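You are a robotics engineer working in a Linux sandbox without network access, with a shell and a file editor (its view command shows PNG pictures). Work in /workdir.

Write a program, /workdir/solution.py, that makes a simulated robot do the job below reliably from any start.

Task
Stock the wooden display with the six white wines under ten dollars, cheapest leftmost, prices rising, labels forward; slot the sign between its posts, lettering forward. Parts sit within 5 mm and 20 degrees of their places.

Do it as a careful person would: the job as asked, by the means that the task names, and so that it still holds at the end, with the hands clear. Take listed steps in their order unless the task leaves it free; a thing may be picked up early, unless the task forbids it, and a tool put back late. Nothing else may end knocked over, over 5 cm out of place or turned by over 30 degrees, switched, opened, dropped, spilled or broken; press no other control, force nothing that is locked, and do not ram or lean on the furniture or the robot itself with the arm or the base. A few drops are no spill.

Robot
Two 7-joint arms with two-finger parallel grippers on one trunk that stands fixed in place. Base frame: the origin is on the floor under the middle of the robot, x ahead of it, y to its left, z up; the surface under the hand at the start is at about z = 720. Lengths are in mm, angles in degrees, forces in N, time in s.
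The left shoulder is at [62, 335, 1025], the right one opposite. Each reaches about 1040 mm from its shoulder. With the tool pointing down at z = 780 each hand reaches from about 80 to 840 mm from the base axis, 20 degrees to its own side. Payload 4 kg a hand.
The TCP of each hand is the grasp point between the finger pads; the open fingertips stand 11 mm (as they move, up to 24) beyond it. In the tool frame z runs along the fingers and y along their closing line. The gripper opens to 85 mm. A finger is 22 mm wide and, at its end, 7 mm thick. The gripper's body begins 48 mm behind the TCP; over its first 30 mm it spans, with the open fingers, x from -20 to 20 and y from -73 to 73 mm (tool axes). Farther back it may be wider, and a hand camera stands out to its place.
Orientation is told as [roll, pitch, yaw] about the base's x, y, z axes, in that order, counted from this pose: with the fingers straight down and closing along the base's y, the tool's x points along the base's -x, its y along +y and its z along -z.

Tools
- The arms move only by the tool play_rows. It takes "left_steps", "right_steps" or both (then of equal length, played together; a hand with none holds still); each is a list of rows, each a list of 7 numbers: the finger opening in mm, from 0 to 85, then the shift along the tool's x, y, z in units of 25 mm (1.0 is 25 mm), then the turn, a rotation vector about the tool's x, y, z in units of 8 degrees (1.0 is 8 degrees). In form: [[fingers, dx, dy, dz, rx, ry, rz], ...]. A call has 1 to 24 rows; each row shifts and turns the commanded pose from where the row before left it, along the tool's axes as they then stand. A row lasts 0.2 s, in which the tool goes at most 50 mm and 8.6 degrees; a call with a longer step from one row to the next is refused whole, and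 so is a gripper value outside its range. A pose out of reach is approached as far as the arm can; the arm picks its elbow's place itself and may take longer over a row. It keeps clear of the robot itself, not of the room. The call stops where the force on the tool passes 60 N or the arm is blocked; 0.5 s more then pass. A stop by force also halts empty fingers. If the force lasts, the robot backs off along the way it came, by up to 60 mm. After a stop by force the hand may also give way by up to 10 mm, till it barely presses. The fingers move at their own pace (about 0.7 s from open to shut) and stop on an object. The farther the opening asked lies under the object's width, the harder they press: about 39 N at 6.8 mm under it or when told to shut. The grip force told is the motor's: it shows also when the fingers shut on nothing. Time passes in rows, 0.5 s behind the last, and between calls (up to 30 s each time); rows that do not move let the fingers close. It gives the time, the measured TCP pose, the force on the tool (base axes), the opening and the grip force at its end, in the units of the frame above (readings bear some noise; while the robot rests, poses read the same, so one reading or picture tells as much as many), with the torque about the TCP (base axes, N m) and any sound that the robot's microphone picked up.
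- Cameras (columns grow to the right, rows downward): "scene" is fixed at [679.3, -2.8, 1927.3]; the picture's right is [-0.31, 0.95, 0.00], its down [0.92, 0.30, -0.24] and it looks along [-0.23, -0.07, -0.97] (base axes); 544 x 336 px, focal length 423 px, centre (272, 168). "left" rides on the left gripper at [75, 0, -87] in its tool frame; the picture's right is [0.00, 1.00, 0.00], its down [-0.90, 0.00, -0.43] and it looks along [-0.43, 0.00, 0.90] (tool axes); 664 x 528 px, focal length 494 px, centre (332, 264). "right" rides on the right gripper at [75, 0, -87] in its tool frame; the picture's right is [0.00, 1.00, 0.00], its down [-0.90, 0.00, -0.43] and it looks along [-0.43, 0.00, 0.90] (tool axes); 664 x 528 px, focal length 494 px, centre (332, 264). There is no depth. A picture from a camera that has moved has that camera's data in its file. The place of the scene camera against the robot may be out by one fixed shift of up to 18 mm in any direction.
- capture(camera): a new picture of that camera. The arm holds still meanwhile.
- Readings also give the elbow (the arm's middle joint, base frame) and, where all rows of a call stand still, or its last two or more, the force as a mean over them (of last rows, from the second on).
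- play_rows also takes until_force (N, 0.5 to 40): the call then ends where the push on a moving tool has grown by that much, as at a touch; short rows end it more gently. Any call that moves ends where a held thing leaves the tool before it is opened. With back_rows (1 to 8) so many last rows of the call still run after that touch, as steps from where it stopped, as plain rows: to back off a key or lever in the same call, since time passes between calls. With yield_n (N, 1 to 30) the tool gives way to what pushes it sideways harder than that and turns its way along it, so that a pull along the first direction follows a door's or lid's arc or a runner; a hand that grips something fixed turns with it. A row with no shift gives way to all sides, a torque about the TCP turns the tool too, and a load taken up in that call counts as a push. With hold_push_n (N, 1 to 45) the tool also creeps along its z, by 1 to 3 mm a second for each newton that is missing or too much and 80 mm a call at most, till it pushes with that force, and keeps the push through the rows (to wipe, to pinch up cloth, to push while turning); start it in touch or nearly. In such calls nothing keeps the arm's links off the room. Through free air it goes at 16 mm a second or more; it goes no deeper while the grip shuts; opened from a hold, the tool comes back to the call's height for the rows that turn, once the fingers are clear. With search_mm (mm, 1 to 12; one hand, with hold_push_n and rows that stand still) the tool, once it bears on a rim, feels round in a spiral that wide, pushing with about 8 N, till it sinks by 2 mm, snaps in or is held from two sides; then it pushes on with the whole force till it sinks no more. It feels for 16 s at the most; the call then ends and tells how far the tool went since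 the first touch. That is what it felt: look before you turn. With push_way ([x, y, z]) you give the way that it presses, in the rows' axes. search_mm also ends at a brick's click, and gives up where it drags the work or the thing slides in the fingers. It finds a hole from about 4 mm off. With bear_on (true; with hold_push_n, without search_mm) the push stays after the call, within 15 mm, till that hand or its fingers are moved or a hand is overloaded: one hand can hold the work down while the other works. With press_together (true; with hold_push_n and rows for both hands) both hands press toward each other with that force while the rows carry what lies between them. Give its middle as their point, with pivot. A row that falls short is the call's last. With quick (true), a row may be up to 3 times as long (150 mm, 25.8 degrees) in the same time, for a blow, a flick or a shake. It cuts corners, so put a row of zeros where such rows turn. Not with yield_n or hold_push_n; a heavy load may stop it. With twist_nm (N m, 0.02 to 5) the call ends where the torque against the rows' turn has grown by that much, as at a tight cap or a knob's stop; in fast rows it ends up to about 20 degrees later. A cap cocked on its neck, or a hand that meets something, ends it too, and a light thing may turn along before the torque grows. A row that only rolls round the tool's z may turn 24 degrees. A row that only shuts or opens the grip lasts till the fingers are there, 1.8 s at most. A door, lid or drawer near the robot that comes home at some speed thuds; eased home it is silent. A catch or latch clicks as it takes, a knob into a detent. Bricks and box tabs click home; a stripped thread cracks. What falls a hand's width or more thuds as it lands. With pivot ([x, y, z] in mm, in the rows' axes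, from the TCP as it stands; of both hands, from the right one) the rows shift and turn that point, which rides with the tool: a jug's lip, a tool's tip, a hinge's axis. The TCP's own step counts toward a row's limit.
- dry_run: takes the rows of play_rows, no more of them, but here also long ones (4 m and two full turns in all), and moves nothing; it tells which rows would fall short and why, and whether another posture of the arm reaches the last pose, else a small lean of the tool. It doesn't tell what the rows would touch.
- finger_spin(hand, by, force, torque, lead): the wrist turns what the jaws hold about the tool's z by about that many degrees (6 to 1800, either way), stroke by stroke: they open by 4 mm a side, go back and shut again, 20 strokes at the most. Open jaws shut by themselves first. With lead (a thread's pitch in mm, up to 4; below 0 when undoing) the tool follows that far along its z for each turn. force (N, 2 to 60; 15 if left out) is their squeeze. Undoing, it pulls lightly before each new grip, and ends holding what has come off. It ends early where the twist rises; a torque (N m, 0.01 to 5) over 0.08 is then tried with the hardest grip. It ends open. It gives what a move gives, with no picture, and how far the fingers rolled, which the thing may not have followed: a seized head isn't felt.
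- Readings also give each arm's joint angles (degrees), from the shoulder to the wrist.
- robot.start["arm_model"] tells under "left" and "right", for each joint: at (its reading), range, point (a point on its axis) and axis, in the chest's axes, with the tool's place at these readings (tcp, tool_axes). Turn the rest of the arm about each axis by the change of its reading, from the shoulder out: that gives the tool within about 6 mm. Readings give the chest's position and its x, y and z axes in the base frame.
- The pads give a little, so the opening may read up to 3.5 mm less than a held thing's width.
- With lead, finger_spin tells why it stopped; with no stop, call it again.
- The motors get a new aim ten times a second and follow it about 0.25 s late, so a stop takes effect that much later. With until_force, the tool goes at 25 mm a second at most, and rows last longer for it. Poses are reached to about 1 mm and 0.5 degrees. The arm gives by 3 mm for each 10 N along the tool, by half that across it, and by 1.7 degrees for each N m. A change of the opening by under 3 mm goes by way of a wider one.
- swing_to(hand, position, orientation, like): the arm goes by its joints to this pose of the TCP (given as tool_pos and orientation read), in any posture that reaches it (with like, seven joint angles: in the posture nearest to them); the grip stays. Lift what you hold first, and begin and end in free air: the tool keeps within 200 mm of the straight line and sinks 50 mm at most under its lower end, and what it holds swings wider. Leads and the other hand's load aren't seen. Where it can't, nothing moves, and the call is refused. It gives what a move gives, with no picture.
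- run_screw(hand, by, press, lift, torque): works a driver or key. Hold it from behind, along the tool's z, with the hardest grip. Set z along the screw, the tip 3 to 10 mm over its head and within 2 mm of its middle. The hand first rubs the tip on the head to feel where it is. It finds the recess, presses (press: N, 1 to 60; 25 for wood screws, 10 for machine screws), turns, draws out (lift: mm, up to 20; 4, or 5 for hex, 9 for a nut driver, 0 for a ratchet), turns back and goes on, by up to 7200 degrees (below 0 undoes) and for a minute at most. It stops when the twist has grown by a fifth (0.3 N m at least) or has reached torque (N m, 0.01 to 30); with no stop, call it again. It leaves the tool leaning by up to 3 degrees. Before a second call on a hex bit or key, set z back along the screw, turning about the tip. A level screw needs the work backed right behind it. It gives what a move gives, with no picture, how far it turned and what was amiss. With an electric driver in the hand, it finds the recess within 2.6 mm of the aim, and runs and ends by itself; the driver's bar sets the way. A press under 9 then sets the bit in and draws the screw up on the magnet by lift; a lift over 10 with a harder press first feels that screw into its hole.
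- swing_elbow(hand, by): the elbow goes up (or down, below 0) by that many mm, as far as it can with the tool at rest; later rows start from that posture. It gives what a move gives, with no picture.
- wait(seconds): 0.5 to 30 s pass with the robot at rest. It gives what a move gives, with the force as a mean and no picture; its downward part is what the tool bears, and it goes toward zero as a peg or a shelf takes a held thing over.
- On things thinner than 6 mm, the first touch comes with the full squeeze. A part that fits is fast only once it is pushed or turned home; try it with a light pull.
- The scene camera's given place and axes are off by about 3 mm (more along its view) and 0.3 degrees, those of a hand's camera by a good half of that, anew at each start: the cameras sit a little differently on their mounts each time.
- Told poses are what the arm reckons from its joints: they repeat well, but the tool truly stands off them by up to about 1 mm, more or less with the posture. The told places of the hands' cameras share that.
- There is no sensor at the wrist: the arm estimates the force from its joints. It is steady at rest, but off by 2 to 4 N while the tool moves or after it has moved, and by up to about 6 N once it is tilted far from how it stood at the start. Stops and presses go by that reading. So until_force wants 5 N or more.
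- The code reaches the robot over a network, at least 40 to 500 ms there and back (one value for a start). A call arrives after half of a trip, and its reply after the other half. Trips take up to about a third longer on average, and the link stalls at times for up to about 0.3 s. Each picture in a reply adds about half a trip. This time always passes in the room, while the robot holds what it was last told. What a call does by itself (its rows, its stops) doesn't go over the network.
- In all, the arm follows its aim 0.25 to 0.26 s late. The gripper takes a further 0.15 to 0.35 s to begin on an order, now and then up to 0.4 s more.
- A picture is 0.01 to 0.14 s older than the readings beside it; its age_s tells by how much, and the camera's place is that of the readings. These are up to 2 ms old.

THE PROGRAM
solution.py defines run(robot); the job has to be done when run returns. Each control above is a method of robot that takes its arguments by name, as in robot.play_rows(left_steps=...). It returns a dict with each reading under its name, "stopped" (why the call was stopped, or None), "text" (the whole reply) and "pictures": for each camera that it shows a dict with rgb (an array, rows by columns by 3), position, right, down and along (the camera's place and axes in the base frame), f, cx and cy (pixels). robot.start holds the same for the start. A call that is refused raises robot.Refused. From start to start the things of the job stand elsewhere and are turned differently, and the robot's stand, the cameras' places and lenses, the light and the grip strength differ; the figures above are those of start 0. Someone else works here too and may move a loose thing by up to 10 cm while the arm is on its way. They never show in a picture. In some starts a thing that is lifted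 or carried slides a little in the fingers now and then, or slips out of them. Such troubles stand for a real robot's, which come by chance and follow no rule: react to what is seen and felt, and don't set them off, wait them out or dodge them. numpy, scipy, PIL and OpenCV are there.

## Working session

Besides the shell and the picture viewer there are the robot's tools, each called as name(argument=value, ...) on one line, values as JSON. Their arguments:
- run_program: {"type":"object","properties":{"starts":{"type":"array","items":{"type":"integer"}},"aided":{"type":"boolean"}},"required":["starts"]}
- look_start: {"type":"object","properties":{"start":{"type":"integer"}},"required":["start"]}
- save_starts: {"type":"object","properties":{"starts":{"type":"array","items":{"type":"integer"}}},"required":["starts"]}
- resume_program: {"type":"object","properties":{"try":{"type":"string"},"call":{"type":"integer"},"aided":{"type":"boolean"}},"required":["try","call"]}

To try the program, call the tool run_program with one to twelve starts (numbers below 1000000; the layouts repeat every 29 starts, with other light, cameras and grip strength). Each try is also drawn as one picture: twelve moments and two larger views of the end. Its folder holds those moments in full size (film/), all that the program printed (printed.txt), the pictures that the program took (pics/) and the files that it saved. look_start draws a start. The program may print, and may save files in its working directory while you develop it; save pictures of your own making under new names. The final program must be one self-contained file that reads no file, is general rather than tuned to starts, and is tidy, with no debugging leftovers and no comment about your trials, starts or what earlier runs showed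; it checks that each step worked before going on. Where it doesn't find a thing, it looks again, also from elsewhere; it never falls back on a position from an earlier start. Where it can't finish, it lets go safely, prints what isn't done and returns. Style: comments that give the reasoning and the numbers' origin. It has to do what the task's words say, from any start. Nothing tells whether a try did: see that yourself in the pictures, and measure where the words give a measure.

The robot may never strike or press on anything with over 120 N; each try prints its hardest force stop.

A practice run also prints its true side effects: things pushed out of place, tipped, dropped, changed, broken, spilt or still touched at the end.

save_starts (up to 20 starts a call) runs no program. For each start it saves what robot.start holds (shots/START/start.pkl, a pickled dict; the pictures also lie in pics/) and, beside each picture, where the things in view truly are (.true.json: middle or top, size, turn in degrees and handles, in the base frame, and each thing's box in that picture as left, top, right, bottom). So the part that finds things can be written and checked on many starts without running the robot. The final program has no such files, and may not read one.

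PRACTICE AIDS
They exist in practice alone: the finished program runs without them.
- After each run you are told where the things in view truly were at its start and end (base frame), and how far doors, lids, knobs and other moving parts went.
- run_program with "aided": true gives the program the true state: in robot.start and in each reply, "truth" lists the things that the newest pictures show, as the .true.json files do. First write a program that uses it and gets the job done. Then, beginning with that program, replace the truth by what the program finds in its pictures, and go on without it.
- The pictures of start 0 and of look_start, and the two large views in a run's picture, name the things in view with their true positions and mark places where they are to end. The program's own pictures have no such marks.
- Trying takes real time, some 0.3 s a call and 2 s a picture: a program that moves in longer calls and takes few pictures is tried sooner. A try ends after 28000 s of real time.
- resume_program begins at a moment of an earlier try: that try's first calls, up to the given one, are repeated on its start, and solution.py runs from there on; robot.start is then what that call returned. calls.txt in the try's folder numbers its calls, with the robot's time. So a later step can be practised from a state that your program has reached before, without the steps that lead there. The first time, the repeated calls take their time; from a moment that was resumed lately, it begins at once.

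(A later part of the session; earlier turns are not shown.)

run_program(starts=[0,1,2,3,4,5], aided=true)

```text
start 0: the program ran to its end; ended at 427 s after 260 calls; force stops 0; side effects: none; picture: runs/008_start0/film.png
truly, at the start (base frame, mm): pinot gris bottle middle [494.0, 363.0, 868.0], turned -147.0 degrees; riesling bottle middle [707.0, -99.0, 868.0], turned 16.0 degrees; chenin blanc bottle middle [569.0, -493.0, 868.0], turned -171.0 degrees; chardonnay bottle middle [317.0, 275.0, 868.0], turned 80.0 degrees; sauvignon blanc bottle middle [484.0, 207.0, 868.0], turned 156.0 degrees; viognier bottle middle [472.0, -365.0, 868.0], turned 46.0 degrees; chalkboard sign middle [365.0, 15.0, 773.0], turned -90.0 degrees; muscadet bottle middle [339.0, -233.0, 868.0], turned -114.0 degrees; merlot bottle middle [339.0, 393.0, 868.0], turned -76.0 degrees; gamay bottle middle [340.0, -491.0, 868.0], turned -130.0 degrees
truly, at the end (base frame, mm): pinot gris bottle middle [567.0, 241.0, 886.0], turned -90.0 degrees; riesling bottle middle [707.0, -98.0, 868.0], turned 16.0 degrees; chenin blanc bottle middle [567.0, 61.0, 886.0], turned -90.0 degrees; chardonnay bottle middle [567.0, -31.0, 886.0], turned -89.0 degrees; sauvignon blanc bottle middle [570.0, -118.0, 886.0], turned -91.0 degrees; viognier bottle middle [568.0, -209.0, 886.0], turned -89.0 degrees; chalkboard sign middle [365.0, 15.0, 773.0], turned -90.0 degrees; merlot bottle middle [339.0, 393.0, 868.0], turned -76.0 degrees; gamay bottle middle [340.0, -491.0, 868.0], turned -130.0 degrees
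017.0] stopped in row 6 (left hand): the arm was blocked; the commanded pose is now the measured one
!! LOST stopped in row 6 (left hand): the arm was blocked; the commanded pose is now the measured one
riesl left [705. -93. 983. -65.  30.   0.] -> [ 470.  345. 1035.   69.   30.    0.]
   grip t 326.1 gap 29.3 Fz 2.5 el 34 dev [0. 1. 0.] dyaw 0 tilt 0 z [720.0, 1016.0] 
   lift t 328.7 gap 29.3 Fz -5.3 el 31 dev [ 0.8 -0.4 -0.7] dyaw -0 tilt 1 z [720.0, 1017.0] stopped in row 6 (left hand): the arm was blocked; the commanded pose is now the measured one
!! LOST stopped in row 6 (left hand): the arm was blocked; the commanded pose is now the measured one
riesl left [705. -93. 983. -65.  30.   0.] -> [ 470.  345. 1035.   69.   30.    0.]
   grip t 346.7 gap 29.3 Fz 0.1 el 36 dev [0. 0. 0.] dyaw 0 tilt 0 z [720.0, 1016.0] 
   lift t 349.2 gap 29.3 Fz 0.4 el 31 dev [ 1.8 -0.8  0.2] dyaw -0 tilt 1 z [720.0, 1017.0] stopped in row 6 (left hand): the arm was blocked; the commanded pose is now the measured one
!! LOST stopped in row 6 (left hand): the arm was blocked; the commanded pose is now the measured one
riesl left [705. -93. 983. -65.  30.   0.] -> [ 470.  345. 1035.   69.   30.    0.]
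   grip t 370.3 gap 29.3 Fz 0.0 el 36 dev [0. 1. 0.] dyaw 0 tilt 0 z [720.0, 1016.0] 
   lift t 372.9 gap 29.3 Fz -5.1 el 31 dev [0.9 0.3 0.4] dyaw -0 tilt 1 z [720.0, 1017.0] stopped in row 6 (left hand): the arm was blocked; the commanded pose is now the measured one
!! LOST stopped in row 6 (left hand): the arm was blocked; the commanded pose is now the measured one
riesl left [705. -93. 983. -65.  30.   0.] -> [ 470.  345. 1035.   69.   30.    0.]
   grip t 392.5 gap 29.3 Fz 1.2 el 36 dev [0. 1. 0.] dyaw 0 tilt 0 z [720.0, 1016.0] 
   lift t 395.1 gap 29.3 Fz 1.7 el 33 dev [ 0.3 -0.4 -0.5] dyaw -0 tilt 1 z [720.0, 1017.0] stopped in row 6 (left hand): the arm was blocked; the commanded pose is now the measured one
!! LOST stopped in row 6 (left hand): the arm was blocked; the commanded pose is now the measured one
riesl left [705. -93. 983. -65.  30.   0.] -> [ 470.  345. 1035.   69.   30.    0.]
   grip t 414.9 gap 29.3 Fz 0.1 el 37 dev [0. 1. 0.] dyaw 0 tilt 0 z [720.0, 1016.0] 
   lift t 417.5 gap 29.3 Fz -4.0 el 32 dev [ 0.5 -0.4 -0.6] dyaw -0 tilt 1 z [720.0, 1017.0] stopped in row 6 (left hand): the arm was blocked; the commanded pose is now the measured one
!! LOST stopped in row 6 (left hand): the arm was blocked; the commanded pose is now the measured one
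left 1

start 1: the program ran to its end; ended at 280 s after 150 calls; force stops 0; side effects: none; picture: runs/008_start1/film.png
truly, at the start (base frame, mm): pinot gris bottle middle [400.0, 453.0, 868.0], turned 83.0 degrees; riesling bottle middle [688.0, -434.0, 868.0], turned 23.0 degrees; chenin blanc bottle middle [470.0, -454.0, 868.0], turned -79.0 degrees; chardonnay bottle middle [447.0, 19.0, 868.0], turned -24.0 degrees; sauvignon blanc bottle middle [680.0, 353.0, 868.0], turned 170.0 degrees; viognier bottle middle [345.0, -427.0, 868.0], turned -90.0 degrees; chalkboard sign middle [365.0, -35.0, 773.0], turned -90.0 degrees; muscadet bottle middle [339.0, -283.0, 868.0], turned -114.0 degrees; merlot bottle middle [339.0, 343.0, 868.0], turned -76.0 degrees
truly, at the end (base frame, mm): pinot gris bottle middle [569.0, 191.0, 886.0], turned -90.0 degrees; riesling bottle middle [570.0, 100.0, 886.0], turned -91.0 degrees; chenin blanc bottle middle [568.0, 11.0, 886.0], turned -89.0 degrees; chardonnay bottle middle [568.0, -79.0, 886.0], turned -90.0 degrees; sauvignon blanc bottle middle [567.0, -169.0, 886.0], turned -90.0 degrees; viognier bottle middle [570.0, -260.0, 886.0], turned -90.0 degrees; chalkboard sign middle [365.0, -35.0, 773.0], turned -90.0 degrees; merlot bottle middle [339.0, 343.0, 868.0], turned -76.0 degrees
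ev [-0.8 -0.8  0.8] dyaw 0 tilt 0 z [771.0, 1067.0] 
   down t 100.8 gap 29.9 Fz -10.0 el 53 dev [ 0.1  0.7 -0.4] dyaw 0 tilt 0 z [738.0, 1034.0] 
cheni right [ 476. -453.  983.  -15.   30.    0.] -> [ 575.   10. 1035.  -26.   30.    0.]
   grip t 115.0 gap 29.3 Fz 1.5 el 2 dev [0. 0. 0.] dyaw 0 tilt 0 z [720.0, 1016.0] 
   lift t 117.4 gap 29.3 Fz -12.5 el 3 dev [-0.8 -0.1  0. ] dyaw 1 tilt 0 z [772.0, 1068.0] 
   carried t 125.9 gap 29.3 Fz -11.4 el 51 dev [-0.3  0.5 -0. ] dyaw 1 tilt 0 z [770.0, 1066.0] 
   down t 129.7 gap 29.3 Fz -8.3 el 56 dev [-0.3  0.3 -0.2] dyaw 1 tilt 0 z [738.0, 1034.0] 
riesl right [ 686. -428.  983.  -60.   15.    0.] -> [ 686. -428. 1035.   37.   15.    0.]
   grip t 146.6 gap 31.2 Fz 1.5 el 47 dev [0. 0. 0.] dyaw 0 tilt 0 z [720.0, 1016.0] 
   lift t 149.8 gap 31.2 Fz -10.4 el 42 dev [-0.1 -0.7  0.4] dyaw -0 tilt 0 z [772.0, 1068.0] 
   carried t 154.3 gap 31.2 Fz -10.5 el 108 dev [-0.4 -1.2 -0.7] dyaw 0 tilt 0 z [772.0, 1069.0] 
   down t 159.0 gap 31.2 Fz -9.0 el 120 dev [ 0.6 -1.1  0.2] dyaw -0 tilt 0 z [720.0, 1016.0] 
riesl right [ 686. -431.  983.  -75.   15.    0.] -> [ 575.  100. 1035.   75.   15.    0.]
   grip t 171.4 gap 30.8 Fz 1.4 el 37 dev [0. 0. 0.] dyaw 0 tilt 0 z [720.0, 1016.0] 
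   lift t 174.5 gap 30.8 Fz -10.9 el 31 dev [ 0.3 -0.3 -0.4] dyaw 0 tilt 0 z [772.0, 1068.0] 
   carried t 186.0 gap 30.8 Fz -11.1 el 111 dev [ 1.2 -0.4  1.1] dyaw 0 tilt 1 z [771.0, 1068.0] 
   down t 189.9 gap 30.8 Fz -9.2 el 119 dev [ 0.4 -0.9 -0.2] dyaw -1 tilt 1 z [738.0, 1035.0] 
sauvi left [679. 347. 983.  60.   0.   0.] -> [ 425.  205. 1035.  -20.    0.    0.]
   grip t 212.8 gap 29.7 Fz 0.9 el 30 dev [0. 0. 0.] dyaw 0 tilt 0 z [720.0, 1016.0] 
   lift t 215.9 gap 29.7 Fz -13.3 el 30 dev [-0.6  0.5  0.3] dyaw 0 tilt 0 z [772.0, 1069.0] 
   carried t 221.1 gap 29.7 Fz -11.5 el 59 dev [-0.5  0.4  0. ] dyaw 1 tilt 0 z [772.0, 1069.0] 
   down t 225.6 gap 29.7 Fz -11.8 el 67 dev [ 0.4  0.4 -0.2] dyaw 1 tilt 0 z [720.0, 1016.0] 
sauvi right [425. 205. 983. 105.  15.   0.] -> [ 575. -170. 1035.  -76.   15.    0.]
   grip t 240.8 gap 29.7 Fz 0.8 el 52 dev [-1.  -0.1  0. ] dyaw 0 tilt 0 z [720.0, 1016.0] 
   lift t 244.0 gap 29.7 Fz -12.0 el 47 dev [-0.8  0.6  0.2] dyaw -1 tilt 0 z [771.0, 1067.0] 
   carried t 254.4 gap 29.7 Fz -11.1 el 57 dev [ 1.4  0.3 -0.7] dyaw -0 tilt 0 z [771.0, 1068.0] 
   rim 759.1
   rim 761.2
   rim 761.3
   down t 269.8 gap 29.7 Fz -9.2 el 60 dev [ 1.2  0.4 -0.2] dyaw -0 tilt 0 z [738.0, 1034.0] 
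left 0

start 2: the program crashed; ended at 238 s after 124 calls; force stops 0; side effects: none; picture: runs/008_start2/film.png
truly, at the start (base frame, mm): pinot gris bottle middle [340.0, 472.0, 868.0], turned 132.0 degrees; riesling bottle middle [386.0, -151.0, 868.0], turned 159.0 degrees; chenin blanc bottle middle [526.0, -559.0, 868.0], turned 57.0 degrees; chardonnay bottle middle [377.0, 228.0, 868.0], turned -164.0 degrees; sauvignon blanc bottle middle [502.0, 298.0, 868.0], turned 140.0 degrees; viognier bottle middle [481.0, -388.0, 868.0], turned -87.0 degrees; chalkboard sign middle [315.0, -35.0, 773.0], turned -90.0 degrees; muscadet bottle middle [289.0, -283.0, 868.0], turned -114.0 degrees; merlot bottle middle [289.0, 343.0, 868.0], turned -76.0 degrees
truly, at the end (base frame, mm): pinot gris bottle middle [519.0, 190.0, 886.0], turned -90.0 degrees; riesling bottle middle [519.0, 102.0, 886.0], turned -90.0 degrees; chenin blanc bottle middle [518.0, 11.0, 886.0], turned -91.0 degrees; chardonnay bottle middle [518.0, -78.0, 886.0], turned -90.0 degrees; sauvignon blanc bottle middle [517.0, -170.0, 886.0], turned -90.0 degrees; viognier bottle middle [520.0, -262.0, 886.0], turned -90.0 degrees; chalkboard sign middle [315.0, -35.0, 773.0], turned -90.0 degrees; merlot bottle middle [289.0, 343.0, 868.0], turned -76.0 degrees
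7 -0.3] dyaw 0 tilt 1 z [771.0, 1068.0] 
   down t 102.8 gap 30.4 Fz -7.8 el 31 dev [-0.2  0.1 -0.5] dyaw 0 tilt 0 z [738.0, 1035.0] 
pinot left [336. 468. 983. -25.   0.   0.] -> [ 525.  190. 1035.  113.    0.    0.]
   grip t 117.7 gap 30.0 Fz 0.0 el 18 dev [0. 0. 0.] dyaw 0 tilt 0 z [720.0, 1016.0] 
   lift t 120.3 gap 30.0 Fz -11.1 el 3 dev [-0.   0.3  0.3] dyaw -0 tilt 0 z [772.0, 1068.0] 
   carried t 126.6 gap 30.0 Fz -12.4 el 73 dev [-0.8  0.2 -0.7] dyaw 0 tilt 1 z [769.0, 1067.0] 
   rim 759.7
   rim 759.9
   rim 760.1
   rim 760.0
   rim 760.2
   rim 760.0
   down t 153.8 gap 29.6 Fz -8.3 el 74 dev [-1.3  0.9 -1.3] dyaw 0 tilt 1 z [738.0, 1035.0] 
cheni right [ 521. -556.  983.  -95.   15.    0.] -> [ 525.   10. 1035.  118.   15.    0.]
   grip t 173.4 gap 30.0 Fz 2.0 el 25 dev [0. 0. 0.] dyaw 0 tilt 0 z [720.0, 1016.0] 
   lift t 176.2 gap 30.0 Fz -11.8 el 23 dev [ 0.1 -0.2  0.4] dyaw 0 tilt 0 z [772.0, 1068.0] 
   carried t 187.8 gap 30.0 Fz -11.4 el 102 dev [-0.2  0.5 -0.2] dyaw -1 tilt 0 z [772.0, 1068.0] 
   down t 191.9 gap 30.0 Fz -11.1 el 108 dev [-0.2  0.2 -0.1] dyaw -1 tilt 0 z [738.0, 1034.0] 
sauvi left [ 498.  293.  983. -125.   30.    0.] -> [ 525. -170. 1035.    5.   30.    0.]
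   grip t 212.5 gap 29.2 Fz -0.1 el 67 dev [0. 0. 0.] dyaw 0 tilt 0 z [720.0, 1016.0] 
   lift t 215.1 gap 29.2 Fz -12.2 el 59 dev [ 0.2 -0.3 -0.2] dyaw -0 tilt 0 z [771.0, 1067.0] 
   carried t 223.9 gap 29.2 Fz -13.6 el 85 dev [-1.4 -0.1 -0. ] dyaw -0 tilt 0 z [770.0, 1067.0] 
   down t 228.8 gap 29.2 Fz -7.7 el 91 dev [-1.5 -0.6 -0.5] dyaw -0 tilt 0 z [738.0, 1034.0] 
Traceback (most recent call last):
  File "solution.py", line 668, in run
    for a in A: a.park()
                ~~~~~~^^
  File "solution.py", line 413, in park
    if not self.go(self.home(), self.opening):
           ~~~~~~~^^^^^^^^^^^^^^^^^^^^^^^^^^^
  File "solution.py", line 407, in go
    self.must_follow([self.aim] + way, FREE_PACE)
    ~~~~~~~~~~~~~~~~^^^^^^^^^^^^^^^^^^^^^^^^^^^^^
  File "solution.py", line 358, in must_follow
    raise Trouble("the %s arm was stopped: %s" % (self.side, stopped))
<run_path>.Trouble: the left arm was stopped: stopped in row 14 (left hand): the arm was blocked (upper arm on something outside); the commanded pose is now the measured one

start 3: the program ran to its end; ended at 184 s after 108 calls; force stops 0; side effects: none; picture: runs/008_start3/film.png
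truly, at the start (base frame, mm): pinot gris bottle middle [406.0, 334.0, 868.0], turned 161.0 degrees; riesling bottle middle [408.0, -302.0, 868.0], turned 0.0 degrees; chenin blanc bottle middle [693.0, -292.0, 868.0], turned -71.0 degrees; chardonnay bottle middle [404.0, 111.0, 868.0], turned -87.0 degrees; sauvignon blanc bottle middle [776.0, 283.0, 868.0], turned 4.0 degrees; viognier bottle middle [509.0, -463.0, 868.0], turned -43.0 degrees; chalkboard sign middle [315.0, 15.0, 773.0], turned -90.0 degrees; merlot bottle middle [289.0, 393.0, 868.0], turned -76.0 degrees; muscadet bottle middle [289.0, -233.0, 868.0], turned -114.0 degrees; semillon bottle middle [480.0, 502.0, 868.0], turned -60.0 degrees
truly, at the end (base frame, mm): pinot gris bottle middle [519.0, 240.0, 886.0], turned -91.0 degrees; riesling bottle middle [519.0, 150.0, 886.0], turned -90.0 degrees; chenin blanc bottle middle [519.0, 60.0, 886.0], turned -90.0 degrees; chardonnay bottle middle [518.0, -31.0, 886.0], turned -90.0 degrees; sauvignon blanc bottle middle [519.0, -120.0, 886.0], turned -91.0 degrees; viognier bottle middle [518.0, -211.0, 886.0], turned -90.0 degrees; chalkboard sign middle [315.0, 15.0, 773.0], turned -90.0 degrees; merlot bottle middle [289.0, 393.0, 868.0], turned -76.0 degrees
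 0 z [771.0, 1068.0] 
   carried t 36.8 gap 30.3 Fz -10.8 el 41 dev [-0.   0.9  0.5] dyaw -0 tilt 0 z [772.0, 1069.0] 
   down t 40.3 gap 30.3 Fz -10.6 el 43 dev [ 0.   0.  -0.2] dyaw -0 tilt 0 z [738.0, 1034.0] 
sauvi left [776. 289. 983.  20.  30.   0.] -> [ 525. -120. 1035.  -74.   30.    0.]
   grip t 58.6 gap 29.2 Fz -0.7 el 7 dev [0. 0. 0.] dyaw 0 tilt 0 z [720.0, 1016.0] 
   lift t 61.4 gap 29.2 Fz -12.2 el 5 dev [0.4 0.7 0.2] dyaw 0 tilt 0 z [771.0, 1067.0] 
   carried t 68.8 gap 29.2 Fz -11.3 el 94 dev [ 0.1 -0.5  0.1] dyaw 0 tilt 0 z [771.0, 1068.0] 
   down t 72.3 gap 29.2 Fz -7.3 el 98 dev [ 0.9 -1.6 -0. ] dyaw -1 tilt 0 z [738.0, 1034.0] 
pinot left [404. 328. 983. -95.   0.   0.] -> [ 525.  240. 1035.   14.    0.    0.]
   grip t 85.7 gap 30.0 Fz 0.1 el 56 dev [0. 0. 0.] dyaw 0 tilt 0 z [720.0, 1016.0] 
   lift t 87.7 gap 29.6 Fz -12.5 el 42 dev [ 0.5 -0.4  0.4] dyaw 0 tilt 0 z [771.0, 1068.0] 
   carried t 92.5 gap 29.6 Fz -12.0 el 49 dev [-0.9 -0.5 -0.6] dyaw -1 tilt 0 z [771.0, 1067.0] 
   down t 95.8 gap 29.6 Fz -11.4 el 50 dev [ 0.2 -0.2  0. ] dyaw -1 tilt 0 z [738.0, 1034.0] 
viogn right [ 513. -459.  983.   70.   30.    0.] -> [ 525. -210. 1035.   23.   30.    0.]
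   grip t 109.7 gap 29.6 Fz 1.5 el 73 dev [0. 0. 0.] dyaw 0 tilt 0 z [720.0, 1016.0] 
   lift t 111.8 gap 29.6 Fz -11.1 el 68 dev [ 0.4  0.3 -0.5] dyaw 0 tilt 0 z [772.0, 1068.0] 
   carried t 115.2 gap 29.6 Fz -10.0 el 31 dev [-0.4 -0.1 -1. ] dyaw -0 tilt 0 z [771.0, 1068.0] 
   down t 118.6 gap 29.6 Fz -8.8 el 40 dev [ 0.2 -0.5 -0.3] dyaw -0 tilt 0 z [738.0, 1034.0] 
chard left [410. 111. 983. -35.   0.   0.] -> [ 525.  -30. 1035.  -38.    0.    0.]
   grip t 135.2 gap 29.2 Fz 0.2 el 66 dev [0. 0. 0.] dyaw 0 tilt 0 z [720.0, 1016.0] 
   lift t 137.3 gap 29.2 Fz -10.8 el 63 dev [-0.7 -0.1 -0.6] dyaw -0 tilt 0 z [772.0, 1068.0] 
   carried t 140.9 gap 29.2 Fz -12.8 el 66 dev [-0.5 -0.8 -0.6] dyaw -0 tilt 0 z [772.0, 1069.0] 
   down t 144.1 gap 29.2 Fz -10.5 el 71 dev [-0.2 -0.8 -0.4] dyaw -0 tilt 0 z [738.0, 1034.0] 
riesl right [ 408. -296.  983.   90.   30.    0.] -> [ 525.  150. 1035.    0.   30.    0.]
   grip t 157.7 gap 29.2 Fz 0.9 el 77 dev [0. 0. 0.] dyaw 0 tilt 0 z [720.0, 1016.0] 
   lift t 159.8 gap 29.2 Fz -12.3 el 62 dev [-0.7  0.3 -0.2] dyaw 0 tilt 0 z [772.0, 1068.0] 
   carried t 167.7 gap 29.2 Fz -12.2 el 54 dev [ 1.5 -0.4  0.3] dyaw 0 tilt 0 z [771.0, 1068.0] 
   down t 171.0 gap 29.2 Fz -7.1 el 58 dev [0.6 0.2 0.1] dyaw -0 tilt 0 z [738.0, 1034.0] 
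left 0

start 4: the program ran to its end; ended at 220 s after 127 calls; force stops 0; side effects: none; picture: runs/008_start4/film.png
truly, at the start (base frame, mm): pinot gris bottle middle [354.0, 493.0, 868.0], turned -164.0 degrees; riesling bottle middle [797.0, -410.0, 868.0], turned 39.0 degrees; chenin blanc bottle middle [567.0, -480.0, 868.0], turned 55.0 degrees; chardonnay bottle middle [718.0, 321.0, 868.0], turned -90.0 degrees; sauvignon blanc bottle middle [465.0, 153.0, 868.0], turned 117.0 degrees; viognier bottle middle [453.0, -399.0, 868.0], turned 0.0 degrees; chalkboard sign middle [365.0, -35.0, 773.0], turned -90.0 degrees; muscadet bottle middle [339.0, -283.0, 868.0], turned -114.0 degrees; merlot bottle middle [339.0, 344.0, 868.0], turned -76.0 degrees
truly, at the end (base frame, mm): pinot gris bottle middle [568.0, 190.0, 886.0], turned -90.0 degrees; riesling bottle middle [570.0, 102.0, 886.0], turned -90.0 degrees; chenin blanc bottle middle [569.0, 10.0, 886.0], turned -90.0 degrees; chardonnay bottle middle [568.0, -79.0, 886.0], turned -91.0 degrees; sauvignon blanc bottle middle [570.0, -168.0, 886.0], turned -89.0 degrees; viognier bottle middle [567.0, -261.0, 886.0], turned -91.0 degrees; chalkboard sign middle [365.0, -35.0, 773.0], turned -90.0 degrees; merlot bottle middle [339.0, 344.0, 868.0], turned -76.0 degrees
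 gap 30.0 Fz -10.4 el 96 dev [-0.1  0.8  0.4] dyaw 1 tilt 0 z [773.0, 1070.0] 
   down t 65.0 gap 30.0 Fz -8.8 el 100 dev [-0.4  1.7 -0.4] dyaw 1 tilt 0 z [738.0, 1035.0] 
chard left [724. 321. 983. -65.  30.   0.] -> [ 575.  -80. 1035.  -65.   30.    0.]
   grip t 83.5 gap 29.2 Fz -1.0 el 19 dev [0. 0. 0.] dyaw 0 tilt 0 z [720.0, 1016.0] 
   lift t 86.4 gap 29.2 Fz -13.9 el 20 dev [-0.8 -0.5  0.2] dyaw -0 tilt 0 z [772.0, 1069.0] 
   carried t 94.7 gap 29.2 Fz -12.0 el 28 dev [-1.2  1.2 -2. ] dyaw 0 tilt 1 z [769.0, 1067.0] 
   rim 760.6
   rim 761.1
   down t 104.8 gap 29.2 Fz -7.5 el 24 dev [-1.2 -0.5 -1.7] dyaw -1 tilt 1 z [738.0, 1035.0] 
pinot left [356. 487. 983. -60.   0.   0.] -> [ 575.  190. 1035.   14.    0.    0.]
   grip t 117.3 gap 32.0 Fz 0.6 el 32 dev [0. 0. 0.] dyaw 0 tilt 0 z [720.0, 1016.0] 
   lift t 119.4 gap 32.0 Fz -12.1 el 18 dev [-0.4  0.1 -0.6] dyaw 0 tilt 0 z [772.0, 1069.0] 
   carried t 124.3 gap 32.0 Fz -12.2 el 72 dev [-1.5 -0.9 -0.6] dyaw -0 tilt 0 z [773.0, 1069.0] 
   down t 127.8 gap 32.0 Fz -10.1 el 79 dev [-1.6 -1.  -0.4] dyaw -0 tilt 0 z [738.0, 1034.0] 
cheni right [ 562. -477.  983.  105.   15.    0.] -> [ 575.   10. 1035.  -40.   15.    0.]
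   grip t 144.2 gap 30.4 Fz -0.7 el 41 dev [0. 0. 0.] dyaw 0 tilt 0 z [720.0, 1016.0] 
   lift t 146.4 gap 30.4 Fz -13.5 el 41 dev [ 0.6 -0.1 -0.2] dyaw 0 tilt 0 z [771.0, 1067.0] 
   carried t 154.6 gap 30.4 Fz -11.9 el 42 dev [ 0.2 -0.4  0.9] dyaw -0 tilt 0 z [770.0, 1067.0] 
   down t 158.7 gap 30.4 Fz -9.8 el 46 dev [-0.4  1.3 -0.3] dyaw -0 tilt 0 z [738.0, 1034.0] 
riesl right [ 793. -405.  983.  -30.   30.    0.] -> [ 515. -380. 1035.   21.   30.    0.]
   grip t 172.4 gap 29.2 Fz 1.6 el 45 dev [1. 0. 0.] dyaw 0 tilt 0 z [720.0, 1016.0] 
   lift t 175.3 gap 29.2 Fz -14.0 el 39 dev [ 0.9  1.8 -1.2] dyaw 4 tilt 0 z [770.0, 1067.0] 
   carried t 180.1 gap 29.2 Fz -11.9 el 8 dev [ 0.   0.4 -2.5] dyaw 4 tilt 0 z [769.0, 1066.0] 
   down t 184.2 gap 29.2 Fz -10.9 el 13 dev [ 0.   0.7 -2.1] dyaw 4 tilt 0 z [720.0, 1016.0] 
riesl right [ 514. -378.  983. -100.   15.    0.] -> [ 575.  100. 1035.   76.   15.    0.]
   grip t 196.0 gap 30.4 Fz 2.7 el 22 dev [0. 0. 0.] dyaw 0 tilt 0 z [720.0, 1016.0] 
   lift t 198.1 gap 30.4 Fz -12.5 el 20 dev [-0.2 -0.1 -0.2] dyaw 0 tilt 0 z [772.0, 1068.0] 
   carried t 208.3 gap 30.4 Fz -11.8 el 75 dev [0.6 0.  0.8] dyaw 0 tilt 0 z [771.0, 1067.0] 
   down t 212.6 gap 30.4 Fz -10.1 el 84 dev [-0.6  0.6  0.2] dyaw 0 tilt 0 z [738.0, 1034.0] 
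left 0

start 5: the program crashed; ended at 71 s after 38 calls; force stops 0; side effects: none; picture: runs/008_start5/film.png
truly, at the start (base frame, mm): pinot gris bottle middle [382.0, 415.0, 868.0], turned 165.0 degrees; riesling bottle middle [795.0, -506.0, 868.0], turned 110.0 degrees; chenin blanc bottle middle [624.0, -471.0, 868.0], turned 69.0 degrees; chardonnay bottle middle [491.0, -64.0, 868.0], turned 12.0 degrees; sauvignon blanc bottle middle [521.0, 153.0, 868.0], turned 128.0 degrees; viognier bottle middle [496.0, -471.0, 868.0], turned -9.0 degrees; chalkboard sign middle [415.0, -85.0, 773.0], turned -90.0 degrees; gamay bottle middle [390.0, -591.0, 868.0], turned -130.0 degrees; merlot bottle middle [389.0, 293.0, 868.0], turned -76.0 degrees; muscadet bottle middle [389.0, -333.0, 868.0], turned -114.0 degrees; semillon bottle middle [580.0, 402.0, 868.0], turned -60.0 degrees
truly, at the end (base frame, mm): pinot gris bottle middle [382.0, 415.0, 868.0], turned 165.0 degrees; riesling bottle middle [795.0, -506.0, 868.0], turned 110.0 degrees; chenin blanc bottle middle [624.0, -471.0, 868.0], turned 69.0 degrees; chardonnay bottle middle [617.0, -129.0, 886.0], turned -90.0 degrees; sauvignon blanc bottle middle [521.0, 153.0, 868.0], turned 128.0 degrees; viognier bottle middle [496.0, -471.0, 868.0], turned -9.0 degrees; chalkboard sign middle [415.0, -85.0, 773.0], turned -90.0 degrees; merlot bottle middle [389.0, 293.0, 868.0], turned -76.0 degrees
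chard left [490. -58. 983.  20.  30.   0.] -> [ 625. -130. 1035.  -82.   30.    0.]
   grip t 31.4 gap 29.7 Fz -0.7 el 87 dev [0. 0. 0.] dyaw 0 tilt 0 z [720.0, 1016.0] 
   lift t 33.8 gap 29.2 Fz -14.1 el 84 dev [-0.5 -0.6  1.3] dyaw 0 tilt 0 z [772.0, 1068.0] 
   carried t 38.6 gap 29.2 Fz -11.8 el 143 dev [-0.2 -0.5  0.1] dyaw 0 tilt 0 z [771.0, 1068.0] 
   rim 759.0
   rim 759.3
   rim 759.5
   rim 759.4
   rim 759.1
   down t 61.0 gap 29.2 Fz -8.1 el 151 dev [ 0.   0.5 -0.2] dyaw 0 tilt 0 z [738.0, 1034.0] 
viogn right [ 497. -465.  983.   65.    0.    0.] -> [ 625. -310. 1035.  -16.    0.    0.]
Traceback (most recent call last):
  File "solution.py", line 642, in run
    a.other.park()
    ~~~~~~~~~~~~^^
  File "solution.py", line 413, in park
    if not self.go(self.home(), self.opening):
           ~~~~~~~^^^^^^^^^^^^^^^^^^^^^^^^^^^
  File "solution.py", line 407, in go
    self.must_follow([self.aim] + way, FREE_PACE)
    ~~~~~~~~~~~~~~~~^^^^^^^^^^^^^^^^^^^^^^^^^^^^^
  File "solution.py", line 358, in must_follow
    raise Trouble("the %s arm was stopped: %s" % (self.side, stopped))
<run_path>.Trouble: the left arm was stopped: stopped in row 12 (left hand): the arm was blocked; the commanded pose is now the measured one
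```

```bash
cd /workdir; for d in $(ls -d runs/* | tail -6); do echo $d; grep -E "!!|NOWAY|rim|Error|left [0-9]" $d/printed.txt | cut -c1-220; done
```

```text
runs/008_start0
   rim 759.5
   rim 759.5
   rim 759.5
   rim 759.4
   rim 759.4
   rim 761.6
   rim 761.3
   rim 761.4
   rim 759.7
   rim 759.8
   rim 759.8
   rim 759.8
   rim 759.4
   rim 759.9
   rim 759.9
   rim 759.9
   rim 759.9
   rim 759.6
   rim 759.6
   rim 760.0
   rim 760.1
!! LOST stopped in row 6 (left hand): the arm was blocked; the commanded pose is now the measured one
!! LOST stopped in row 6 (left hand): the arm was blocked; the commanded pose is now the measured one
!! LOST stopped in row 6 (left hand): the arm was blocked; the commanded pose is now the measured one
!! LOST stopped in row 6 (left hand): the arm was blocked; the commanded pose is now the measured one
!! LOST stopped in row 6 (left hand): the arm was blocked; the commanded pose is now the measured one
!! LOST stopped in row 6 (left hand): the arm was blocked; the commanded pose is now the measured one
!! LOST stopped in row 6 (left hand): the arm was blocked; the commanded pose is now the measured one
!! LOST stopped in row 6 (left hand): the arm was blocked; the commanded pose is now the measured one
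!! LOST stopped in row 6 (left hand): the arm was blocked; the commanded pose is now the measured one
left 1
runs/008_start1
   rim 759.1
   rim 761.2
   rim 761.3
left 0
runs/008_start2
   rim 759.7
   rim 759.9
   rim 760.1
   rim 760.0
   rim 760.2
   rim 760.0
runs/008_start3
left 0
runs/008_start4
   rim 760.6
   rim 761.1
left 0
runs/008_start5
   rim 759.0
   rim 759.3
   rim 759.5
   rim 759.4
   rim 759.1
```

```bash
cd /workdir; ls; ls src dev runs; wc -l src/* dev/*; cat src/10_model.py
```

```text
dev
pics
runs
shots
solution.py
src
start0
tmp
dev:
__pycache__
aided_job.py
explib.py
geo.py
mont.py
simplan.py

runs:
002_start1
003_start0
004_start0
005_start0
006_start0
007_start0
008_start0
008_start1
008_start2
008_start3
008_start4
008_start5

src:
10_model.py
20_arm.py
30_plan.py
    283 src/10_model.py
    135 src/20_arm.py
    176 src/30_plan.py
      0 dev/__pycache__
     75 dev/aided_job.py
     52 dev/explib.py
     24 dev/geo.py
     11 dev/mont.py
     43 dev/simplan.py
    799 total
import itertools
from dataclasses import dataclass, field

import cv2
import numpy as np
from scipy import ndimage, optimize, sparse
from scipy.sparse.csgraph import dijkstra
from scipy.spatial import Delaunay
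from scipy.spatial.transform import Rotation

# ---------------------------------------------------------------------------------------------
# The things of the job. Sizes (mm) are measured on the things themselves; places never are.
# ---------------------------------------------------------------------------------------------

TABLE_Z = 720.0
BOTTLE_HEIGHT, BODY_RADIUS, SHOULDER_HEIGHT = 296.0, 37.5, 215.0
TAG_REACH = 53.0                        # the tag's lower corners, from the bottle's axis
POCKET_COUNT, POCKET_PITCH, POCKET_RADIUS = 6, 90.0, 40.0
RIM_Z, POCKET_FLOOR_Z = 760.0, 738.0
DISPLAY_BOX = (-60.0, 100.0, 288.0)     # front, back and half length, from the pockets' middle
POST_BACK, POST_SIDE, POST_TOP_Z, SLOT_FLOOR_Z = 78.0, 171.0, 1100.0, 1043.0
WALL_SIDE = 612.0                       # the table ends at a wall, this far left of the display
SIGN_LENGTH, SIGN_HEIGHT, SIGN_THICKNESS, SIGN_STAND_Z = 340.0, 95.0, 6.0, 726.0

UP = np.array([0.0, 0.0, 1.0])
SIDES = ("left", "right")


class Trouble(Exception):
    """A step could not be done; the message says which."""


def norm(vectors):
    return np.linalg.norm(vectors, axis=-1)


def unit(vectors):
    return vectors / np.maximum(norm(vectors), 1e-9)[..., None]


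def wrap(degrees):
    return (degrees + 180.0) % 360.0 - 180.0


def level(degrees):
    """Horizontal unit vector(s) with that bearing."""
    angle = np.radians(degrees)
    return np.stack([np.cos(angle), np.sin(angle), np.zeros_like(angle)], -1)


def bearing(vectors):
    return np.degrees(np.arctan2(vectors[..., 1], vectors[..., 0]))


@dataclass(eq=False)
class Bottle:
    foot: np.ndarray                    # middle of its underside
    facing: float = None                # bearing of its label, and of the tag that hangs over it
    white: bool = None
    price: int = None                   # cents
    sights: list = field(default_factory=list)      # (picture, foot) since it was last moved

    @property
    def top(self):
        return self.foot + BOTTLE_HEIGHT * UP

    @property
    def in_pocket(self):
        return self.foot[2] == POCKET_FLOOR_Z

    def __str__(self):
        price = "" if self.price is None else " for $%.2f" % (self.price / 100)
        return "the bottle%s at (%.0f, %.0f)" % (price, *self.foot[:2])


@dataclass
class Frame:
    """Place of the display or the sign: the first axis runs to its back, the second to its left."""
    origin: np.ndarray
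    yaw: float

    def at(self, back, left, height=0.0):
        back, left, height = (np.asarray(a, float)[..., None] for a in (back, left, height))
        return self.origin + back * level(self.yaw) + left * level(self.yaw + 90) + height * UP

    def local(self, points):
        offsets = points - self.origin
        return offsets @ level(self.yaw), offsets @ level(self.yaw + 90)


def pocket_left(index):
    """How far left of the display's middle a pocket lies; 0 is the leftmost, seen from the front."""
    return ((POCKET_COUNT - 1) / 2 - index) * POCKET_PITCH


# ---------------------------------------------------------------------------------------------
# Arm and hand. A pose is (x, y, z, heading, tilt, bank): the fingers lean from straight down
# toward the heading by the tilt, with the camera on their upper side, and the bank rolls all that
# about the heading. With no bank the fingers close along a level line, as an upright neck wants.
# ---------------------------------------------------------------------------------------------

UPPER_ARM, FOREARM, HAND = 420.8, 314.3, 309.5      # link lengths, from the robot's arm model
CAMERA_IN_TOOL = np.array([75.0, 0.0, -87.0])
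CAMERA_SQUINT = 25.6                    # degrees between the camera's view and the fingers
FINGERS_DOWN = np.diag([-1.0, 1.0, -1.0])           # tool axes at the orientation [0, 0, 0]
OPEN, NECK_OPENING, NECK_WIDTH = 85.0, 62.0, 30.0   # 62 leaves 16 mm on each side of a neck


def make_pose(position, heading, tilt, bank=0.0):
    position = np.asarray(position, float)
    return np.stack(np.broadcast_arrays(*np.moveaxis(position, -1, 0), heading, tilt, bank), -1)


def tool_axes(poses):
    """The tool's x, y and z as the columns of a matrix, for each pose."""
    tilt, bank = np.radians(poses[..., 4:5]), np.radians(poses[..., 5:6])
    ahead, left = level(poses[..., 3]), level(poses[..., 3] + 90)
    up = UP * np.cos(bank) - left * np.sin(bank)
    x = ahead * np.cos(tilt) + up * np.sin(tilt)
    z = ahead * np.sin(tilt) - up * np.cos(tilt)
    return np.stack([x, np.cross(z, x), z], -1)


def pose_from_axes(position, axes):
    closing = axes[:, 1]
    ahead = level(bearing(closing) + 90)
    up = np.cross(closing, ahead)
    tilt = np.degrees(np.arctan2(axes[:, 2] @ ahead, -axes[:, 2] @ up))
    return make_pose(position, bearing(ahead), tilt, -np.degrees(np.arcsin(closing[2])))


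def shifted(poses, by):
    return poses + np.concatenate([by, np.zeros_like(by)], -1)


def backed_off(poses, distance):
    return shifted(poses, -distance * tool_axes(poses)[..., 2])


def camera_pose(eye, heading, slant):
    """Pose with the camera at eye, looking toward the heading, slant degrees off straight down."""
    pose = make_pose(eye, heading, slant + CAMERA_SQUINT)
    return shifted(pose, -tool_axes(pose) @ CAMERA_IN_TOOL)


def densify(waypoints, step, turn):
    """Poses along the waypoints, at most step mm and turn degrees apart, with both ends."""
    waypoints = np.asarray(waypoints, float)
    moves = np.diff(waypoints, axis=0)
    lengths = np.maximum(norm(moves[:, :3]) / step, norm(moves[:, 3:]) / turn)
    along = np.concatenate([[0.0], np.cumsum(lengths + 1e-6)])
    wanted = np.linspace(0.0, along[-1], int(np.ceil(along[-1])) + 1)
    return np.stack([np.interp(wanted, along, column) for column in waypoints.T], -1)


def turn_between(start, end, axis):
    return np.degrees(np.arctan2(np.sum(np.cross(start, end) * axis, -1), np.sum(start * end, -1)))


def posture(shoulder, poses):
    """Elbow, wrist and ease of the arm with its elbow up, which is the posture that it keeps.

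    The ease is the room, in degrees, to the nearest limit. The limits lie 4 to 15 degrees inside
    the joints' ranges, and keep off the straight arm, the straight wrist and the spot over the
    shoulder, where joints would have to spin.
    """
    axes = tool_axes(poses)
    wrist = poses[..., :3] - HAND * axes[..., 2]
    span = wrist - shoulder
    distance, outward = norm(span), norm(span[..., :2])
    cosine = (UPPER_ARM ** 2 + distance ** 2 - FOREARM ** 2) / (2 * UPPER_ARM * distance)
    rise = (np.arctan2(span[..., 2], outward) + np.arccos(np.clip(cosine, -1, 1)))[..., None]
    upper = level(bearing(span)) * np.cos(rise) + UP * np.sin(rise)
    elbow = shoulder + UPPER_ARM * upper
    fore = unit(wrist - elbow)
    hinge = unit(np.cross(fore, axes[..., 2]))
    elbow_bend = np.degrees(np.arccos(np.clip(np.sum(upper * fore, -1), -1, 1)))
    wrist_bend = turn_between(fore, axes[..., 2], hinge)
    forearm_roll = turn_between(level(bearing(span) + 90), hinge, fore)
    hand_roll = turn_between(hinge, -axes[..., 1], axes[..., 2])
    ease = np.min([elbow_bend - 14, 138 - elbow_bend, wrist_bend - 10, 113 - wrist_bend,
                   125 - abs(forearm_roll), 160 - abs(hand_roll), 100 - abs(bearing(span)),
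                   (outward - 110) / 3], 0)
    return elbow, wrist, ease


def hand_balls(opening):
    """Balls (x, y, z, radius in the tool frame) that cover fingers, body, camera and wrist."""
    half = opening / 2
    pairs = [(0, half + 5, 14, 13), (0, half + 8, -6, 14), (0, half + 18, -28, 18),
             (0, 36 + half / 2, -48, 19), (0, 36 + half / 2, -70, 19), (0, 16, -68, 22),
             (58, 24, -146, 24)]
    middle = [(0, 0, -115, 42), (0, 0, -160, 44), (0, 0, -205, 44), (0, 0, -255, 50),
              (0, 0, -HAND, 56), (81, 0, -97, 24), (-42, 0, -89, 19), (-42, 0, -110, 19)]
    return np.array(pairs + [(x, -y, z, r) for x, y, z, r in pairs] + middle, float)


def arm_balls(shoulder, poses, opening):
    """Centres (pose, ball, 3) and radii of the balls that cover hand and forearm; and the ease."""
    elbow, wrist, ease = posture(shoulder, poses)
    balls = hand_balls(opening)
    hand = poses[..., None, :3] + balls[:, :3] @ np.swapaxes(tool_axes(poses), -1, -2)
    shares = np.array([0.25, 0.5, 0.75, 1.0])[:, None]
    fore = wrist[..., None, :] + shares * (elbow - wrist)[..., None, :]
    return np.concatenate([hand, fore], -2), np.r_[balls[:, 3], 50, 50, 55, 70], ease


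def tag_middles(feet, facing):
    """The two halves of a tag, seen from above: 44 mm out from the axis, 11 mm to each side."""
    return np.stack([feet + 44 * level(facing) + side * level(facing + 90) for side in (-11, 11)], -2)


class Obstacles:
    """What hand and load must miss: upright cylinders (x, y, radius, top), the wall, balls."""

    def __init__(self, cylinders, wall, balls=None):
        self.cylinders = np.reshape(cylinders, (-1, 4))
        self.wall, self.balls = wall, balls

    def room(self, centres, radii):
        """The least clearance of each set of balls."""
        x, y, radius, top = self.cylinders.T
        aside = np.hypot(centres[..., 0:1] - x, centres[..., 1:2] - y) - radius
        above = centres[..., 2:3] - top
        gap = np.where(above > 0, np.hypot(np.maximum(aside, 0), above), aside)
        gap = np.minimum(gap.min(-1, initial=1e3), self.wall - centres[..., 1])
        gap = np.minimum(gap, centres[..., 2] - TABLE_Z)
        if self.balls is not None:
            apart = norm(centres[..., None, :] - self.balls[0]) - self.balls[1]
            gap = np.minimum(gap, apart.min(-1))
        return (gap - radii).min(-1)

    def room_beside(self, points, radius):
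        """Clearance, seen from above, of discs at these points from all that is taller."""
        x, y, own_radius, top = self.cylinders.T
        aside = np.hypot(points[..., 0:1] - x, points[..., 1:2] - y) - own_radius
        aside = np.where(top + 10 > points[..., 2:3], aside, 1e3)
        return np.minimum(aside.min(-1, initial=1e3), self.wall - points[..., 1]) - radius


class World:
    """What is known of the table."""

    def __init__(self):
        self.bottles, self.display, self.sign = [], None, None
        self.table = None               # hull of the places where things were seen to stand

    def pocket(self, index):
        return self.display.at(0, pocket_left(index), POCKET_FLOOR_Z)

    def off_display(self, points):
        """Distance from the display's outline, seen from above; 0 over it."""
        back, left = self.display.local(points)
        front_edge, back_edge, half = DISPLAY_BOX
        return np.hypot(back - np.clip(back, front_edge, back_edge), np.maximum(abs(left) - half, 0))

    def note_table(self):
        """The table is convex, so it lies under the hull of all that stands on it."""
        front_edge, back_edge, half = DISPLAY_BOX
        corners = self.display.at([front_edge, back_edge] * 2, [half, half, -half, -half])
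        self.table = Delaunay(np.array([b.foot for b in self.bottles] + list(corners))[:, :2])

    def obstacles(self, without=None, balls=None):
        cylinders = []
        for bottle in self.bottles:
            if bottle is without:
                continue
            x, y, z = bottle.foot
            body = TAG_REACH if bottle.facing is None else BODY_RADIUS
            cylinders += [(x, y, body, z + SHOULDER_HEIGHT), (x, y, 17, z + BOTTLE_HEIGHT)]
            if bottle.facing is not None:
                cylinders += [(*half[:2], 11, z + SHOULDER_HEIGHT)
                              for half in tag_middles(bottle.foot, bottle.facing)]
        if self.sign is not None and self.sign is not without:
            top = self.sign.origin[2] + SIGN_HEIGHT
            ends = SIGN_LENGTH / 2 - 5
            cylinders += [(*p[:2], 9, top) for p in self.sign.at(0, np.linspace(-ends, ends, 16))]
        if self.display is None:
            return Obstacles(cylinders, np.inf, balls)
        cylinders += [(*p[:2], 18, POST_TOP_Z)
                      for p in self.display.at(POST_BACK, [POST_SIDE, -POST_SIDE])]
        return Obstacles(cylinders, self.display.origin[1] + WALL_SIDE, balls)
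wc: dev/__pycache__: Is a directory
```

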